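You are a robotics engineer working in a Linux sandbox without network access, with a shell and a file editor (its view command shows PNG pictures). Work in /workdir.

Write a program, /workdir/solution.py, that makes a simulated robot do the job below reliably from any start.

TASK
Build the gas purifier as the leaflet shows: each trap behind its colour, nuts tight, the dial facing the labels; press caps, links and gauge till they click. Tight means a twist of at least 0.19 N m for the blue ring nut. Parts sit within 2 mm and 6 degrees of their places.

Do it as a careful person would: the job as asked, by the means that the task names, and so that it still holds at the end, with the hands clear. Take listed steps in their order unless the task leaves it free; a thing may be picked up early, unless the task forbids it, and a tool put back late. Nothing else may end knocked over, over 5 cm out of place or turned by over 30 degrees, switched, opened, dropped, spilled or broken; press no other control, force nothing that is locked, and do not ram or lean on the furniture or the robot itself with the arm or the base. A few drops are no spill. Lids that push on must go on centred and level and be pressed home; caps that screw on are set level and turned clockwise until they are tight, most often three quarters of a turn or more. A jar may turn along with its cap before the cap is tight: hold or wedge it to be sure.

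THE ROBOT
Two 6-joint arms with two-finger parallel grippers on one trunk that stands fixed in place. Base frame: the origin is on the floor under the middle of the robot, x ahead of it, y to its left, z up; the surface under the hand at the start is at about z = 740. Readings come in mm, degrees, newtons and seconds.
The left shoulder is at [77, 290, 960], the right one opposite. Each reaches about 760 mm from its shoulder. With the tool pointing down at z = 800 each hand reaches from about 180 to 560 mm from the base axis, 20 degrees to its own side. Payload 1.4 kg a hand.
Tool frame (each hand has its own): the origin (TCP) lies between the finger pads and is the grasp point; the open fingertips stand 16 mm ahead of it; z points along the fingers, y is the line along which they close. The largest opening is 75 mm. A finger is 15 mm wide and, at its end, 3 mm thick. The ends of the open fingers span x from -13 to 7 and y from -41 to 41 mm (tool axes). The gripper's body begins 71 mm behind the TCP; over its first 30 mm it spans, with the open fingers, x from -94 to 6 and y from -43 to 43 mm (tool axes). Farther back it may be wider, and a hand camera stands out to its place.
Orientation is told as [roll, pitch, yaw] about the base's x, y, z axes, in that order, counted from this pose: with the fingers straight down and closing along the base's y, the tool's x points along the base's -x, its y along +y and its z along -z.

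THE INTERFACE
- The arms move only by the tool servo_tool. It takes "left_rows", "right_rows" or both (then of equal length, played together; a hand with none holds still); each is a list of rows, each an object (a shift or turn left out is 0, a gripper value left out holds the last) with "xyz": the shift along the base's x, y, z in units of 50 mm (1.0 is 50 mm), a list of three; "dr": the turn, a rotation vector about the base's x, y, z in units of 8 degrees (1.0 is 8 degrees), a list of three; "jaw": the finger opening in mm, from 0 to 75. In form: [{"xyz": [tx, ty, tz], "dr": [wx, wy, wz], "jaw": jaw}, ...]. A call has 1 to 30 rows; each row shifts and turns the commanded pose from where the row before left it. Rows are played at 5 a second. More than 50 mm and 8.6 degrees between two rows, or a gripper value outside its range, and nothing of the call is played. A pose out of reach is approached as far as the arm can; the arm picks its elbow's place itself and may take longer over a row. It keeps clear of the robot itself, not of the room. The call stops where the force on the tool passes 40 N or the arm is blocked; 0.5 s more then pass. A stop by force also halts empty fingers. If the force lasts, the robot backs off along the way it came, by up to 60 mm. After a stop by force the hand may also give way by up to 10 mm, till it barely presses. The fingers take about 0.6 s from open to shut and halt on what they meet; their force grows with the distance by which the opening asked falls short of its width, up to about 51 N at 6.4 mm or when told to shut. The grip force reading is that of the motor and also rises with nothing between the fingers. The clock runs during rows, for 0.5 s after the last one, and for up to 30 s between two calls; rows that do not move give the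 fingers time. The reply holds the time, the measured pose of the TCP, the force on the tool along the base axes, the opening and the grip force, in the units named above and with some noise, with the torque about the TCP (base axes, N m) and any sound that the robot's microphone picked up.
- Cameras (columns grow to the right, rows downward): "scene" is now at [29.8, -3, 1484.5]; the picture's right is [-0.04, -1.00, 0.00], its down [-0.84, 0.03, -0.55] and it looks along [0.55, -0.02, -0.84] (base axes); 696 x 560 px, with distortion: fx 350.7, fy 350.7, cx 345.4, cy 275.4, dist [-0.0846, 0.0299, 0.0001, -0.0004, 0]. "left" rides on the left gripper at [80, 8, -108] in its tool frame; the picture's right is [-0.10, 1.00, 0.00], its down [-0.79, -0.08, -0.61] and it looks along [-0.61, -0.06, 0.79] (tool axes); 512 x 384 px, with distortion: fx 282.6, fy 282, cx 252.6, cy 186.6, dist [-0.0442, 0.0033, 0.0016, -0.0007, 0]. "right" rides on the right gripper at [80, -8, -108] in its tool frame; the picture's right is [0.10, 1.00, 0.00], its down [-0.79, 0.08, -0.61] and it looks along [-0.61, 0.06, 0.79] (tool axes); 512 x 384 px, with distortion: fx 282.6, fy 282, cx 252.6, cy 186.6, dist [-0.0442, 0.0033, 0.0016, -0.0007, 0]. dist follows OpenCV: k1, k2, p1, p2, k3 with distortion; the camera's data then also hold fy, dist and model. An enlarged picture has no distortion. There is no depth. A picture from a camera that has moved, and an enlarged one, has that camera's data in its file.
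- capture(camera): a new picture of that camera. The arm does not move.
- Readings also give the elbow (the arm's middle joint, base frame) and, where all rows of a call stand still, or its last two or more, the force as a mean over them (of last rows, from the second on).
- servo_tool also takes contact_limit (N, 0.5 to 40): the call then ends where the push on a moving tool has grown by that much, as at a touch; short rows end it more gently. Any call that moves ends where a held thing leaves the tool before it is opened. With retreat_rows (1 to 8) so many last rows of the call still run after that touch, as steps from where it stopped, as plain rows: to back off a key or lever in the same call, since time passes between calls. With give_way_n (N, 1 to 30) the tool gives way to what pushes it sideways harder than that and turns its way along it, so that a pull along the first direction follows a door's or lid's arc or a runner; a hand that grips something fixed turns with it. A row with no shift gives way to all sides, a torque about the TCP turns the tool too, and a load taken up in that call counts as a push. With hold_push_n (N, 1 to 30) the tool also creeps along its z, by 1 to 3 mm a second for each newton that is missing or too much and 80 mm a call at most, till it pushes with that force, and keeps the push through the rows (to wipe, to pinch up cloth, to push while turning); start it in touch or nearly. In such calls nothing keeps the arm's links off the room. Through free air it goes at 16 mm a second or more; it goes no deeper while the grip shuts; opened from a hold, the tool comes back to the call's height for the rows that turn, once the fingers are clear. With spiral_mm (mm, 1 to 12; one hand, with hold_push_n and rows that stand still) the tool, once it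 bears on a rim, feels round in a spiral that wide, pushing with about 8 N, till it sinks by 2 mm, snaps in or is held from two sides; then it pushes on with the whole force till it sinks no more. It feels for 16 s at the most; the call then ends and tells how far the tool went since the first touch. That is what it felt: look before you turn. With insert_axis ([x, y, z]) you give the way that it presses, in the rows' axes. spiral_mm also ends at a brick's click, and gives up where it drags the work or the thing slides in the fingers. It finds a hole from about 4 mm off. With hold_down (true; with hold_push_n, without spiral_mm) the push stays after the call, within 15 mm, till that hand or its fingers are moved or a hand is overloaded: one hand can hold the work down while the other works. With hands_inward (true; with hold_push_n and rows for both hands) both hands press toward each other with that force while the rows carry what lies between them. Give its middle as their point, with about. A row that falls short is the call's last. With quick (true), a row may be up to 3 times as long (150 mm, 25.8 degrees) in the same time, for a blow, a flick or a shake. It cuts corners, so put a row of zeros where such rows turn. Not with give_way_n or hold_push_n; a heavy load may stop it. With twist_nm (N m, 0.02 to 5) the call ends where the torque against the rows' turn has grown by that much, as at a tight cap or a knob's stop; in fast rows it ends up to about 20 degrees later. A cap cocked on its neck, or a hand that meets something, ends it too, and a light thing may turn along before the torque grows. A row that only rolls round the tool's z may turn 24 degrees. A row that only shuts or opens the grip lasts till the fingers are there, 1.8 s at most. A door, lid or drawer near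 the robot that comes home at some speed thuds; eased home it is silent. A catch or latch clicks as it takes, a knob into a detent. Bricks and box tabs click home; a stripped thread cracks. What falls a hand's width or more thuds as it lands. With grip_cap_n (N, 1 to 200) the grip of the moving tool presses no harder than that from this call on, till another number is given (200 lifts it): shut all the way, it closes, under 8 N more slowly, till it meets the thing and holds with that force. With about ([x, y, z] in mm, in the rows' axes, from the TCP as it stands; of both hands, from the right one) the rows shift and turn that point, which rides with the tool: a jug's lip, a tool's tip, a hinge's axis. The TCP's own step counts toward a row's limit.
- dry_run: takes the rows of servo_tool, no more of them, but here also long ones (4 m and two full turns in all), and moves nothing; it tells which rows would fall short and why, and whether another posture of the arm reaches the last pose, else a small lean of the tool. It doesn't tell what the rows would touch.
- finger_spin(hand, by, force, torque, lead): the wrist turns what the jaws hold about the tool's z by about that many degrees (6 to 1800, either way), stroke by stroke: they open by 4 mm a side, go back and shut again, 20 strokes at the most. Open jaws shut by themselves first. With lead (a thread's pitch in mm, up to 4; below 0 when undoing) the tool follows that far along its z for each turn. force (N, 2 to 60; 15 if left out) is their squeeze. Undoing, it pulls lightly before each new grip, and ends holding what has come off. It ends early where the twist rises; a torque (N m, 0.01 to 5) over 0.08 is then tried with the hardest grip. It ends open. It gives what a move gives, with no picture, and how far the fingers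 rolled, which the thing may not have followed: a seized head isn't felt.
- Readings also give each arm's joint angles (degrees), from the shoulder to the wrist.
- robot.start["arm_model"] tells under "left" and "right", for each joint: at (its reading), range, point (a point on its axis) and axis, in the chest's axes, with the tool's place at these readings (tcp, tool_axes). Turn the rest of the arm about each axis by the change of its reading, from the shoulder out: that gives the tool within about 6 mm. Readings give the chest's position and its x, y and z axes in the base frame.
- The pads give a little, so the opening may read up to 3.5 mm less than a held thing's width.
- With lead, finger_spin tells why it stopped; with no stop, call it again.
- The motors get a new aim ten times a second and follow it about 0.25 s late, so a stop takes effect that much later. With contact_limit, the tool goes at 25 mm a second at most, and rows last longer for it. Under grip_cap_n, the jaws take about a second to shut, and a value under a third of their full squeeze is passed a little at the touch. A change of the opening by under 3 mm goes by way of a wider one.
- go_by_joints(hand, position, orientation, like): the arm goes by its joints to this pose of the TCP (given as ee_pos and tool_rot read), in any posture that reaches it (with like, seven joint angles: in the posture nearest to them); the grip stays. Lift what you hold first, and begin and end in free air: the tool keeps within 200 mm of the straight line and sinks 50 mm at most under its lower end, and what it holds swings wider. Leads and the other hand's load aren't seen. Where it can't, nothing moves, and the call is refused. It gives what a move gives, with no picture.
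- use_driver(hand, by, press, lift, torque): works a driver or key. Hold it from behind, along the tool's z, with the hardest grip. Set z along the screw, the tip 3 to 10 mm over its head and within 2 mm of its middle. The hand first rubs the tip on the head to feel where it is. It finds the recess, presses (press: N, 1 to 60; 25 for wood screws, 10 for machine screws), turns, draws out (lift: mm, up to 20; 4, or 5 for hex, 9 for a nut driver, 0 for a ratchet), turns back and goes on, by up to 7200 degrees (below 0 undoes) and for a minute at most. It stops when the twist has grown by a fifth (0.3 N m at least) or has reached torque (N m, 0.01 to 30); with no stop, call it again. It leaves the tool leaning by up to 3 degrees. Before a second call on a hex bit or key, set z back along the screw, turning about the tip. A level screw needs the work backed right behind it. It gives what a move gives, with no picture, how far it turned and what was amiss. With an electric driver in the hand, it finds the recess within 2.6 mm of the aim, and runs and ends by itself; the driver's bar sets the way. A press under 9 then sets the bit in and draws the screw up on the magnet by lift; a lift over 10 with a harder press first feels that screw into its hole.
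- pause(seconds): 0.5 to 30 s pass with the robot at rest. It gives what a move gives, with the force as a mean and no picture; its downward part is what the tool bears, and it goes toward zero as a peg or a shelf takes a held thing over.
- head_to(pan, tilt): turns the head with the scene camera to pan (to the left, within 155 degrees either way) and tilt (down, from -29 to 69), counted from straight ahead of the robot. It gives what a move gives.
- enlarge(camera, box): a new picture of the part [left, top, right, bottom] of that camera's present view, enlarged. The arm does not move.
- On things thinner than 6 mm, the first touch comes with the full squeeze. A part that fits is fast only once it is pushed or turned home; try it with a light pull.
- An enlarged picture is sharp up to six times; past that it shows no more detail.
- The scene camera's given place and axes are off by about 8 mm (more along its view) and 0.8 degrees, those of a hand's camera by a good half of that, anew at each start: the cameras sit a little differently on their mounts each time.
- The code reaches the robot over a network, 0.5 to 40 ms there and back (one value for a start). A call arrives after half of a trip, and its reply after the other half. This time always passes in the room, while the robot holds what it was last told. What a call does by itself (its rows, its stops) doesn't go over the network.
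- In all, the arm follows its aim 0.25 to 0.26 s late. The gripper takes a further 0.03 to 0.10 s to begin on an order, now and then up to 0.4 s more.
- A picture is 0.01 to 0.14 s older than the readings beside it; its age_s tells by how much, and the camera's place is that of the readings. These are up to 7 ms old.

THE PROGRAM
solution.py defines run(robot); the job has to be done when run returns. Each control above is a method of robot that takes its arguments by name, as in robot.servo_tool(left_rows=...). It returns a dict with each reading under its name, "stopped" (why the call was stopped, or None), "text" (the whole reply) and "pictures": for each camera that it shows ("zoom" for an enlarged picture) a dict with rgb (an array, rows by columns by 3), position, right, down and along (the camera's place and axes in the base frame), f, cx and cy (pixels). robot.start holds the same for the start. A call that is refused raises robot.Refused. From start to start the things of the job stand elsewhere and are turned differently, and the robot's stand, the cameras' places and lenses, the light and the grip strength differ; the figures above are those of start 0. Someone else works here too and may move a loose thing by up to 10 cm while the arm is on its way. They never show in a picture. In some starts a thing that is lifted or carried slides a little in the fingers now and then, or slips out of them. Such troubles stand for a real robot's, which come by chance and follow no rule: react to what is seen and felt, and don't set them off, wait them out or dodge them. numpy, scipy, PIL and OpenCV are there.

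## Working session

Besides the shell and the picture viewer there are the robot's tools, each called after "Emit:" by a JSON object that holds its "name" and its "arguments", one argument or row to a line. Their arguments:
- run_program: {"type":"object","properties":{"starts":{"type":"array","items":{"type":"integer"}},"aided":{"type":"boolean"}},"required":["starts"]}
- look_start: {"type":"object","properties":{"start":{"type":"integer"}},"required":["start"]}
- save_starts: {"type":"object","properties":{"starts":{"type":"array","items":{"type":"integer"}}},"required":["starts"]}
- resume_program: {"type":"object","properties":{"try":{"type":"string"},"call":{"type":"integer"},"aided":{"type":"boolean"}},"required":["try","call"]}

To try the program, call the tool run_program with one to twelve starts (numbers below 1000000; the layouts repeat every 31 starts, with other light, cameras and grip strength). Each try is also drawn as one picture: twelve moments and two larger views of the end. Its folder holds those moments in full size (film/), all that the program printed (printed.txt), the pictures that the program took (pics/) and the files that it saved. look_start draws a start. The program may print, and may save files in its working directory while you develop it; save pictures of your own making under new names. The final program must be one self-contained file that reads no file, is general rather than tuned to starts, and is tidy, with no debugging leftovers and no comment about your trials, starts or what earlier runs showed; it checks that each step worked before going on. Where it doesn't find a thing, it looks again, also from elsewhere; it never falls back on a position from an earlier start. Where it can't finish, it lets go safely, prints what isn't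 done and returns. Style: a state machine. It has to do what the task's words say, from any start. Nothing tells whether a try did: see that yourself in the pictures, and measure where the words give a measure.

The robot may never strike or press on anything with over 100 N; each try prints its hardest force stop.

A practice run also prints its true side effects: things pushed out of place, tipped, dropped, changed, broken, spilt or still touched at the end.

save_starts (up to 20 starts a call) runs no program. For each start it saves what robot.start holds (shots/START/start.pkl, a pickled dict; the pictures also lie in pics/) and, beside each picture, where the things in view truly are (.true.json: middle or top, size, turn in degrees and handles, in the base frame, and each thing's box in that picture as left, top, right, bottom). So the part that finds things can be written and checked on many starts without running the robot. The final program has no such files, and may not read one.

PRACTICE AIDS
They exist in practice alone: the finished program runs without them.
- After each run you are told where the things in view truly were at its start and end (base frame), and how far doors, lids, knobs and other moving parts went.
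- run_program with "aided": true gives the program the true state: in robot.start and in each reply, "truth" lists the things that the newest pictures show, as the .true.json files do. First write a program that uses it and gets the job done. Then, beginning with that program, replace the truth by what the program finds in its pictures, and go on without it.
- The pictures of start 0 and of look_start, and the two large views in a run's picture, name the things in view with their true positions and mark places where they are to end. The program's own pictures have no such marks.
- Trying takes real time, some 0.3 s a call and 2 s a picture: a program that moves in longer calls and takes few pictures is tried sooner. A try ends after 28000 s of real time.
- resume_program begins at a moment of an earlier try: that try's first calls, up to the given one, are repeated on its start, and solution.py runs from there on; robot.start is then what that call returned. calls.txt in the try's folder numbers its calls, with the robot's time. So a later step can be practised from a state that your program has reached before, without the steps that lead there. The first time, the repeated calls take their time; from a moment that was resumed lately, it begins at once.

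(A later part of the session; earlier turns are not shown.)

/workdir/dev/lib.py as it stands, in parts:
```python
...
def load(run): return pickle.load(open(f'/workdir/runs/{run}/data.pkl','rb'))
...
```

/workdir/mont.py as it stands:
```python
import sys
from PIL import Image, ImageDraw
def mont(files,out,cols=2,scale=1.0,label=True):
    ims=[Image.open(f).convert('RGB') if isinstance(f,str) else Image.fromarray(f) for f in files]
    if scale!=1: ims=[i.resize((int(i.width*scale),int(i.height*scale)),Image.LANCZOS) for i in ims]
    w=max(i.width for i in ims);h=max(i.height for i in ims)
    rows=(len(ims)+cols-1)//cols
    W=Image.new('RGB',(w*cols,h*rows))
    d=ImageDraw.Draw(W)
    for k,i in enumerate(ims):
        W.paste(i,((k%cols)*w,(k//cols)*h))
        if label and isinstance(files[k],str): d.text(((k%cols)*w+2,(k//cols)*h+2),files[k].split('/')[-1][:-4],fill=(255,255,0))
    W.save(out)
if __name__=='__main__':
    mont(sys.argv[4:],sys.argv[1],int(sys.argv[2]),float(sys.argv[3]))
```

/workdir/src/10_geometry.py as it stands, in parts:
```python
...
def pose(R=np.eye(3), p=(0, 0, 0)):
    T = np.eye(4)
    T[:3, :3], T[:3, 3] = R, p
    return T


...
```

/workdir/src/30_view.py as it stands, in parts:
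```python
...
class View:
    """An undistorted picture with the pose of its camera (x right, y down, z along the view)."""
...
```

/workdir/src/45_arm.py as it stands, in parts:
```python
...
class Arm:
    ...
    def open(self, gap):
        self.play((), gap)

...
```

```bash
cd /workdir; cat dev/lib.py dev/ehead.py; echo -----; cat dev/p4.py | head -70; echo ----; cat dev/p5.py | head -70; cat L; cat dev/e5.py
```

```text
import glob,pickle,sys,os
os.environ.setdefault('OMP_NUM_THREADS','1');os.environ.setdefault('OPENBLAS_NUM_THREADS','1')
sys.path.insert(0,'/workdir')
from mont import mont
for _f in sorted(glob.glob('/workdir/src/[0-9]*.py')): exec(compile(open(_f).read(),_f,'exec'))
np.set_printoptions(precision=2,suppress=True,linewidth=200)
def draw(view,pts,col=(255,255,0),im=None,k=2):
    if im is None: im=cv2.resize(view.rgb,None,fx=k,fy=k,interpolation=cv2.INTER_CUBIC)
    if len(pts):
      for u,v in (view.project(pts)+.5)*k-.5:
        if abs(u)<5000 and abs(v)<5000: cv2.circle(im,(int(u*16),int(v*16)),12,col,-1,cv2.LINE_AA,4)
    return im
def load(run): return pickle.load(open(f'/workdir/runs/{run}/data.pkl','rb'))
def adjust(build,par,obs,free,iters=5,width=1.0,prior=1.0):
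    """shape bundle adjustment: obs = list of [view,T,info]"""
    p0=dict(par)
    for it in range(iters):
        S=build(par);Ss=[build({**par,k:par[k]+1e-4}) for k in free]
        H=np.eye(len(free))/prior**2;g=np.array([p0[k]-par[k] for k in free])/prior**2;sc=[]
        for o in obs:
            v,T,info=o
            F=align([(v,*visible_edges(v,[(S,T)]))],T[:3,3],info,widths=(1.5*width,width));T=o[1]=F.motion@T;sc.append(F.score)
            eye=carry(inverse(T),v.eye);P,D=S.outline(eye)
            ok=v.shows(carry(T,P))&~S.hides(P,eye)
            for sh,Ts in v.screens: ok&=~sh.hides(carry(inverse(Ts)@T,P),carry(inverse(Ts),v.eye),1.5)
            dP=[(s.outline(eye)[0]-P)[ok]/1e-4@T[:3,:3].T for s in Ss]
            W=carry(T,P[ok]);px,n=v.normals(W,D[ok]@T[:3,:3].T);off,st=v.edges_near(px,n,int(3*width+1))
            li=st*np.exp(-.5*(off/width)**2);tot=li.sum(1);e=(li*off).sum(1)/(tot+1e-9);w=tot/(tot+.25)/(1.5*width)**2
            loc=carry(inverse(v.pose),W);fl=loc[:,:2]/loc[:,2:]
            sl=(np.c_[n,-(n*fl).sum(1)]*v.f/loc[:,2:])@v.pose[:3,:3].T
            A=np.c_[sl,np.cross(W-T[:3,3],sl)];B=np.array([(d*sl).sum(1) for d in dP]).T
            AA=(A*w[:,None]).T@A+info;AB=(A*w[:,None]).T@B;K=np.linalg.solve(AA,AB)
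            H+=(B*w[:,None]).T@B-AB.T@K;g+=B.T@(w*e)-K.T@(A.T@(w*e))
        d=np.linalg.solve(H,g)
        for k,x in zip(free,d): par[k]+=x*1.3
    sd=np.sqrt(np.diag(np.linalg.inv(H)))
    print('score',np.mean(sc).round(3),' '.join(f'{k}={par[k]:.2f}({s:.2f})' for k,s in zip(free,sd)))
def O(p): return type('o',(),p)
def adjust2(build,par,obs,free,iters=5,width=1.0,prior=1.0):
    """obs = list of [[(view,key)..],T,info]; build(par,key)"""
    p0=dict(par)
    for it in range(iters):
        cache={}
        def get(key):
            if key not in cache: cache[key]=(build(par,key),[build({**par,k:par[k]+1e-5},key) for k in free])
            return cache[key]
        H=np.eye(len(free))/prior**2;g=np.array([p0[k]-par[k] for k in free])/prior**2;sc=[]
        for o in obs:
            vs,T,info=o
            F=align([(v,*visible_edges(v,[(get(k)[0],T)])) for v,k in vs],T[:3,3],info,widths=(1.5*width,width));T=o[1]=F.motion@T;sc.append(F.score)
            A=[];B=[];E=[];Wt=[]
            for v,k in vs:
                S,Ss=get(k);eye=carry(inverse(T),v.eye);P,D=S.outline(eye)
                ok=v.shows(carry(T,P))&~S.hides(P,eye)
                if not ok.any(): continue
                dP=[(s.outline(eye)[0]-P)[ok]/1e-5@T[:3,:3].T for s in Ss]
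                W=carry(T,P[ok]);px,n=v.normals(W,D[ok]@T[:3,:3].T);off,st=v.edges_near(px,n,int(3*width+1))
                li=st*np.exp(-.5*(off/width)**2);tot=li.sum(1);E.append((li*off).sum(1)/(tot+1e-9));Wt.append(tot/(tot+.25)/(1.5*width)**2)
                loc=carry(inverse(v.pose),W);fl=loc[:,:2]/loc[:,2:]
                sl=(np.c_[n,-(n*fl).sum(1)]*v.f/loc[:,2:])@v.pose[:3,:3].T
                A.append(np.c_[sl,np.cross(W-T[:3,3],sl)]);B.append(np.array([(d*sl).sum(1) for d in dP]).T)
            A=np.vstack(A);B=np.vstack(B);e=np.concatenate(E);w=np.concatenate(Wt)
            AA=(A*w[:,None]).T@A+info;AB=(A*w[:,None]).T@B;K=np.linalg.solve(AA,AB)
            H+=(B*w[:,None]).T@B-AB.T@K;g+=B.T@(w*e)-K.T@(A.T@(w*e))
        d=np.linalg.solve(H,g)
        for k,x in zip(free,d): par[k]+=x*1.3
    sd=np.sqrt(np.diag(np.linalg.inv(H)))
    print('score',np.mean(sc).round(3),' '.join(f'{k}={par[k]:.2f}({s:.2f})' for k,s in zip(free,sd)))
def crop(v,P,half=200,k=2):
    c=np.clip(np.median(v.project(P),0)*k,half,v.size*k-half).astype(int)
    return draw(v,P,k=k)[c[1]-half:c[1]+half,c[0]-half:c[0]+half]
def plot(panels,out='/workdir/pics/a.png',cols=3,w=420,h=260):
    ims=[]
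    for title,series in panels:
        im=np.full((h,w,3),255,np.uint8);A=np.vstack([np.c_[x,y] for x,y in series]);lo,hi=A.min(0),A.max(0)+1e-9
        for k,(x,y) in enumerate(series):
            p=((np.c_[x,y]-lo)/(hi-lo)*[w-20,-(h-40)]+[10,h-10]).astype(int);c=[(220,0,0),(0,0,220),(0,150,0),(0,0,0),(200,120,0),(160,0,160)][k%6]
            cv2.polylines(im,[p],False,c,1,cv2.LINE_AA)
            for a in p: cv2.circle(im,tuple(map(int,a)),1,c,-1)
        cv2.putText(im,f'{title} x {lo[0]:.2f}..{hi[0]:.2f} y {lo[1]:.2f}..{hi[1]:.2f}',(4,14),0,.42,(0,0,0));im[0]=im[:,0]=0;ims.append(im)
    mont(ims,out,cols)
def views(run):
    out=[]
    for tag,d in pickle.load(open(glob.glob(f'/workdir/runs/{run}*/data.pkl')[0],'rb')):
        v=View.__new__(View);v.__dict__.update(d);out.append((tag,v))
    return out

import pickle
np.set_printoptions(precision=2,suppress=True,linewidth=200)
_f=open('log.txt','w')
def log(*a): print(*a,file=_f,flush=True)
def plate_shape():
    S=Shape();S.loop(rectangle(0,0,134.4,67.7,21.8),8);S.hull(block((-134.4,-67.7,0),(134.4,67.7,21.8)))
    for x in (-84,0,84):
        S.turned([(21,36),(19.5,36),(21.6,21.8),(18.5,27.7),(3,40)],[(21.6,22,36),(4.1,28,38)],[(21.2,18.7,27,34),(21.2,19.9,27,36),(21.3,0,22,27.7),(4.1,0,27.7,39)],shift(x,26,0))
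        S.loop(rectangle(x,-56,31.8,7,21.8),4)
    for x in (-108,-59,-25,25,59): S.turned([(7,33),(4.2,33),(7,21.8)],[(7,22,33)],[(7,0,22,33)],shift(x,-30,0))
    S.turned([(13,46)],[],[(13.5,0,34,46),(9,0,22,34)],shift(108,-30,0))
    for c in rectangle(0,0,125.2,58.1,0): S.ring(3,21.8,shift(c))
    return S
def run(robot):
    link=Link(robot);arms=[Arm(link,s) for s in('left','right')];S=plate_shape();keep=[]
    def truth(n='plate'):
        t=[t for t in link.readings['truth'] if n in t['name']][0];return pose(turn(EZ*t['yaw']*DEG),t['centre'][:2]+[740])
    P=truth();rng=np.random.default_rng(0)
    def go(a,T): q=a.joints_for(T);a.sweep([raised(a.q,max(0,940-a.tool[2,3])),raised(q,max(0,940-T[2,3])),q])
    def eye(a,p,az,el,d):
        az=heading(p-a.root)+az*DEG;el*=DEG;R=leaning_hand(az,np.pi/2-el-20*DEG)
        return shift(p-d*np.array([np.cos(el)*np.cos(az),np.cos(el)*np.sin(az),-np.sin(el)])-carry(R,a.mount[:3,3]))@R
    def save(tag,v): v._tensor=None;keep.append((tag,v.__dict__|{'screens':[]}))
-----
from lib import *
def O(p): return type('o',(),p)
def locate(v,S,T0,info,reach=45,rolls=(-3,0,3),pivot=None):
    P,D=visible_edges(v,[(S,T0)]);best=None
    for roll in rolls:
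        M0=about(v.eye,turn(unit(P.mean(0)-v.eye)*roll*DEG))
        px,n=v.normals(carry(M0,P),D@M0[:3,:3].T);c=px.mean(0)
        for s in v.best_shifts(px,n,reach,3):
            M=about(v.eye,swing(v.rays(c),v.rays(c+s)))@M0
            F=align([(v,P,D)],v.eye,info,M)
            if best is None or F.score>best.score: best=F
    return best.motion@T0,best.score
def plate(p):
    g=O(p);S=Shape()
    S.loop(rectangle(0,0,g.hx,g.hy,g.top),8);S.hull(block((-g.hx,-g.hy,0),(g.hx,g.hy,g.top)))
    for x in (-84,0,84):
        S.turned([(g.sro,g.sz),(g.sri,g.sz),(g.sR,g.top),(g.sb,g.sfl),(g.sb,g.sz2),(g.pint,g.pinz)],[(g.sR,g.top,g.sz),(g.pinr,g.sfl,g.pinz-2)],[(21.2,18.7,27,32),(21.2,19.9,27,g.sz),(21.3,0,g.top,g.sfl),(g.pinr,0,g.sfl,g.pinz-1)],shift(x,g.sy,0))
        S.loop(rectangle(x,g.ly,g.lhx,g.lhy,g.top),4)
    for x in (-108,-59,-25,25,59):
        S.turned([(g.pr,g.pz),(g.pri,g.pz),(g.pr,g.top)],[(g.pr,g.top,g.pz)],[(g.pr,0,g.top,g.pz)],shift(x,-30,0))
    S.turned([(g.kr,g.kz)],[],[(13.5,0,32,g.kz),(9,0,20,32)],shift(108,-30,0))
    for c in rectangle(0,0,g.cx,g.cy,0): S.ring(g.cr,g.top,shift(c))
    return S
def seal(p):
    g=O(p);return Shape().turned([(g.r1,g.h),(g.ri,g.h),(18,.4)],[(18,.5,4.5)],[(18,g.ri,0,g.h-.3)])
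def trap(p):
    g=O(p);return Shape().turned([(18,0),(18,g.fz),(g.cr,g.fz),(g.r,g.z1),(g.tr,g.z2),(g.tr,g.z3),(g.tr2,90)],[(g.r,g.z1,g.z2),(g.tr,g.z2,g.z3)],[(18,0,0,g.fz),(g.r,0,0,g.z3),(g.tr,0,g.z2,g.z3),(g.tr2,0,80,90)])
def sleeve(p):
    g=O(p);return Shape(True).turned([(20.5,g.z0),(g.ro,90),(g.ri,90),(g.ri,g.z1)],[(g.ro,4,90)],[])
def nut(p):
    g=O(p);return Shape().turned([(27.8,0),(g.r1,g.h),(g.ri,g.h),(g.rj,g.z1)],[(27.8,1,17)],[(27.6,23,0,17),(27,g.rj,g.z1,g.h)])
def cap(p):
    g=O(p);return Shape().turned([(21.5,0),(g.r1,g.h),(21.5,g.z1)],[(21.5,1,11)],[(21.5,0,0,g.z1),(g.r1,0,0,g.h)])
K=dict(socket=(plate,dict(hx=134.5,hy=67.8,top=20,sy=26,sro=21.3,sri=19.7,sz=34.5,sz2=33,sb=18.5,sfl=27,pinr=4,pint=2.5,pinz=39,pr=7,pri=4.3,pz=31,kr=13,kz=44.3,ly=-56,lhx=31.8,lhy=7,cx=125.2,cy=58.2,cr=3,sR=21.6),'purifier'),
 seal=(seal,dict(r1=17.6,h=5,ri=4.6),'seal'),trap=(trap,dict(fz=3,cr=15,r=14.5,z1=9,tr=15,z2=82,z3=88,tr2=13),'trap'),
 sleeve=(sleeve,dict(z0=1.5,ro=18,ri=16,z1=0),'sleeve'),nut=(nut,dict(r1=27.3,h=18,ri=19,rj=18.7,z1=13),'nut'),cap=(cap,dict(r1=20,h=13,z1=11.5),'cap'))
if __name__=='__main__':
  _,near=load('007_start9');scene=[[p for p in load(r)[1] if p['cam']=='scene'] for r in('006_start1','006_start9')];ims=[]
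  spots=dict(socket=[413,55],seal=[403,355],trap=[483,279],sleeve=[318,221])
  for kind,(build,par,name) in K.items():
    S=build(par);obs=[]
    if kind in spots:
        t=[t for t in scene[1][0]['truth'] if t['centre'][:2]==spots[kind]][0];T0=pose(turn(EZ*t['yaw']*DEG),t['centre'][:2]+[t['foot_top_z'][0]])
        for i,p in enumerate(near):
            if p['tag']=='wide '+kind:
                w=View(p);T,s=locate(w,S,T0,belief(15,3),30);v=View(near[i+1]);v.pose=w.pose
                T=align([(v,*visible_edges(v,[(S,T)]))],T[:3,3],belief(10,5)).motion@T
                obs.append([v,T,belief(10,5)])
                if kind=='socket': obs.append([w,T,belief(10,5)])
    if kind!='socket':
      for pics in scene:
        for t,p in zip(pics[0]['truth'][1:],pics[2:]):
            if t['name'].endswith(name) or t['name'].startswith('seal') and name=='seal':
                v=View(p);T,s=locate(v,S,shift(t['centre'][:2]+[t['foot_top_z'][0]]),belief(15,1.5),70,(0,))
                if s>.3: obs.append([v,T,belief(10,.3)])
    adjust(build,par,obs,[k for k in par if k!='top'],4,1.5);print(kind,len(obs));adjust(build,par,obs,[k for k in par if k!='top'],4,.9)
    S=build(par)
    for o in (obs[0],obs[-2]):
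        P=visible_edges(o[0],[(S,o[1])])[0];c=np.clip(np.median(o[0].project(P),0)*2,250,o[0].size*2-250).astype(int)
        ims.append(draw(o[0],P)[c[1]-250:c[1]+250,c[0]-250:c[0]+250])
  mont(ims,'/workdir/pics/a.png',4,.8)
----
from lib import *
def fitting(S,g,at):
    S.turned([(g.pr0,0)],[(g.pr,1,g.zp)],[(g.pr,0,0.8,g.zp),(g.pr0,0,0,1)],at)
    a=np.radians(np.arange(30,390,60));lo,hi=(carry(at,np.c_[g.hr*np.cos(a),g.hr*np.sin(a),z+0*a]) for z in(g.zp,g.zh))
    S.loop(lo,2);S.loop(hi,2);S.hull(np.vstack([lo,hi]))
    for p,q in zip(lo,hi): S.line(p,q,1.7)
def link(p):
    g=O(p);S=Shape()
    for s in(-1,1):
        fitting(S,g,shift(17*s,0,0));a=np.radians(np.arange(0,91,15))
        way=np.vstack([(17,0,g.zh),np.c_[17-g.rb+g.rb*np.cos(a),0*a,g.zt-g.rb+g.rb*np.sin(a)],(0,0,g.zt)])*(s,1,1)
        for u,w in zip(way,way[1:]): S.flank(u,w,g.tr,1.6);S.tube(u,w,g.tr-.1)
    return S
def gauge(p):
    g=O(p);S=Shape();fitting(S,g,np.eye(4))
    return S.turned([(g.R1,g.y0),(g.R2,g.y1),(g.R3,g.y2),(g.R4,g.y3)],[(g.R,g.y0+1,g.y1)],[(g.R1,0,g.y0,g.y1),(g.R,0,g.y0+1.5,g.y1),(g.R3,0,g.y1,min(g.y2,g.y3))],shift(0,0,g.zc)@spin(EX,np.pi/2))
def tray(p):
    g=O(p);S=Shape();S.loop(rectangle(0,0,g.hx,g.hy,g.top),8);S.loop(rectangle(g.lx,g.ly,g.lhx,g.lhy,8),3)
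    if 'h0' in p:
        for k in range(5): S.turned([(g.r,g.z),(g.ri,g.z)],[(g.r,8,g.z)],[(g.r,0,8,g.z)],shift(g.x if k<4 else g.x4,p[f'h{k}'],0))
    return S
F=dict(pr0=2.8,pr=3.5,zp=9,hr=6.35,zh=19)
K=dict(link=(link,dict(F,rb=8,zt=36.8,tr=3.2),[shift(371,-82,740)@spin(EZ,-164*DEG)]),
 gauge=(gauge,dict(F,R=20,R1=19,R2=20.5,R3=20.5,R4=18,y0=-10,y1=8,y2=12,y3=12,zc=41),[shift(345,-290,740)@spin(EZ,a*DEG) for a in(165,180,195)]),
 tray1=(tray,dict(hx=125,hy=113,top=7.7,lx=-116,ly=0,lhx=5.5,lhy=45),[shift(475,355,740)]),
 tray2=(tray,dict(hx=126,hy=115,top=7.7,lx=-117,ly=0,lhx=5.5,lhy=45,x=88,x4=88,r=7,ri=4,z=19,h0=83,h1=49,h2=8,h3=-26,h4=-82),[shift(475,-255,740)]))
V=views('016');ims=[]
for name,(build,par,Ts) in K.items():
    S=build(par);vs=[v for t,v in V if t==name or name=='tray2' and t=='holders'];best=None
    for T in Ts:
        f=seek([(v,*visible_edges(v,[(S,T)])) for v in vs[1:2]],T[:3,3],belief((8,8,1),(.3,.3,8 if name=='gauge' else 1)))
        if best is None or f.score>best[0]: best=f.score,f.motion@T
    T=best[1];print(name,best[0],T[:3,3],heading(T[:,0])/DEG)
    obs=[[v,seek([(v,*visible_edges(v,[(S,T)]))],T[:3,3],belief(2.5,.6)).motion@T,belief(.7,.4)] for v in vs]
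    for w in (4,2,1): adjust(build,par,obs,list(par),4,w,1.5) 
    S=build(par);print(np.mean([o[1][:3,3] for o in obs],0))
    for o in (obs[-1],obs[-2]): ims.append(draw(o[0],visible_edges(o[0],[(S,o[1])])[0],k=1)) if 'tray' in name else ims.append(crop(o[0],visible_edges(o[0],[(S,o[1])])[0],192))
mont(ims,'../pics/a.png',4,.7)
#!/bin/sh
cat $(ls -d /workdir/runs/*$1 | tail -1)/log.txt | sed 's/  */ /g;s/\[ /[/g;s/ \]/]/g'

def run(robot):
    link=Link(robot)
    for s in('left','right'):
        a=Arm(link,s);a.sweep([a.home])
    link.call('head_to',pan=0,tilt=58);link.call('enlarge',camera='scene',box=[0,0,696,560])
    for r in range(3):
        for c in range(4): link.call('enlarge',camera='scene',box=[57+136*c,100+80*r,231+136*c,240+80*r])
```

```bash
cd /workdir; ls runs/017_start9/pics; python3 -c "
import json
t=json.load(open('shots/9/pics/000_scene.true.json'))
print(json.dumps(t)[:1800])
"
```

```text
000_left.json
000_left.png
000_right.json
000_right.png
000_scene.json
000_scene.png
007_zoom.json
007_zoom.png
008_zoom.json
008_zoom.png
009_zoom.json
009_zoom.png
010_zoom.json
010_zoom.png
011_zoom.json
011_zoom.png
012_zoom.json
012_zoom.png
013_zoom.json
013_zoom.png
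014_zoom.json
014_zoom.png
015_zoom.json
015_zoom.png
016_zoom.json
016_zoom.png
017_zoom.json
017_zoom.png
018_zoom.json
018_zoom.png
019_zoom.json
019_zoom.png
{"time_s": 0.0, "things": [{"name": "purifier plate", "centre": [413.0, 55.0, 763.0], "size": [300.0, 136.0, 46.0], "yaw": -176.0, "tilt": 0, "foot_top_z": [740.0, 786.0], "box": [310, 212, 383, 335]}, {"name": "seal disc", "centre": [403.0, 431.0, 757.0], "size": [36.0, 36.0, 5.0], "yaw": -90.0, "tilt": 0, "foot_top_z": [755.0, 760.0], "box": [173, 243, 190, 258]}, {"name": "orange moisture trap", "centre": [483.0, 279.0, 793.0], "size": [36.0, 36.0, 90.0], "yaw": -90.0, "tilt": 0, "foot_top_z": [748.0, 838.0], "box": [242, 201, 265, 238]}, {"name": "clear guard sleeve", "centre": [352.0, 511.0, 785.0], "size": [41.0, 41.0, 90.0], "yaw": -5.0, "tilt": 0, "foot_top_z": [740.0, 830.0], "box": [115, 241, 153, 277]}, {"name": "seal disc", "centre": [403.0, 355.0, 757.0], "size": [36.0, 36.0, 5.0], "yaw": -90.0, "tilt": 0, "foot_top_z": [755.0, 760.0], "box": [206, 247, 223, 262]}, {"name": "green oxygen trap", "centre": [464.0, 456.0, 793.0], "size": [36.0, 36.0, 90.0], "yaw": -141.0, "tilt": 0, "foot_top_z": [748.0, 838.0], "box": [160, 200, 190, 235]}, {"name": "clear guard sleeve", "centre": [609.0, 157.0, 785.0], "size": [41.0, 41.0, 90.0], "yaw": 85.0, "tilt": 0, "foot_top_z": [740.0, 830.0], "box": [309, 165, 328, 203]}, {"name": "seal disc", "centre": [403.0, 279.0, 757.0], "size": [36.0, 36.0, 5.0], "yaw": -90.0, "tilt": 0, "foot_top_z": [755.0, 760.0], "box": [239, 251, 256, 266]}, {"name": "black hydrocarbon trap", "centre": [483.0, 355.0, 793.0], "size": [36.0, 36.0, 90.0], "yaw": -90.0, "tilt": 0, "foot_top_z": [748.0, 838.0], "box": [208, 197, 234, 233]}, {"name": "clear guard sleeve", "centre": [318.0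, 221.0, 785.0], "size": [41.0, 41.0, 90.0], "yaw": -161.0, "tilt": 0, "foot_top_z": [740.0, 830.0], "box": [247, 273, 275, 309]}, {"name": "blue ring nut", "cen
```

```bash
cd /workdir; cat >> dev/lib.py <<'EOF'
import json
def pic(path):
    d=json.load(open(path[:-4]+'.json'));d['rgb']=cv2.imread(path)[...,::-1];return d
def survey_pics(n):
    d=glob.glob(f'/workdir/runs/01[0789]_start{n}')[0]
    return [pic(p) for p in sorted(glob.glob(d+'/pics/*_zoom.png'))]
def truth_of(n): return json.load(open(f'/workdir/shots/{n}/pics/000_scene.true.json'))['things']
EOF
cat > dev/s1.py <<'EOF'
from lib import *
def stitch(n,f=1300):
    vs=[View(p) for p in survey_pics(n)];w=vs[0];k=f/w.f
    K=np.array([[f,0,(w.centre[0]-40)*k],[0,f,(w.centre[1]-95)*k],[0,0,1]]);size=(int(616*k),int(320*k));out=np.zeros((size[1],size[0],3),np.uint8)
    for v in vs[1:]:
        H=K@w.pose[:3,:3].T@v.pose[:3,:3]@np.linalg.inv([[v.f,0,v.centre[0]],[0,v.f,v.centre[1]],[0,0,1]])
        cv2.warpPerspective(v.rgb,H,size,out,cv2.INTER_LINEAR,cv2.BORDER_TRANSPARENT)
    print([(round(v.f),tuple(v.size)) for v in vs[:5]])
    return out
im=stitch(int(sys.argv[1]));cv2.imwrite('../pics/a.png',cv2.resize(im[...,::-1],None,fx=.7,fy=.7,interpolation=cv2.INTER_AREA))
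EOF
cd dev; python3 s1.py 15
```

```text
[(327, (np.int64(696), np.int64(562))), (1273, (np.int64(696), np.int64(562))), (1335, (np.int64(696), np.int64(562))), (1332, (np.int64(696), np.int64(562))), (1266, (np.int64(696), np.int64(562)))]
```

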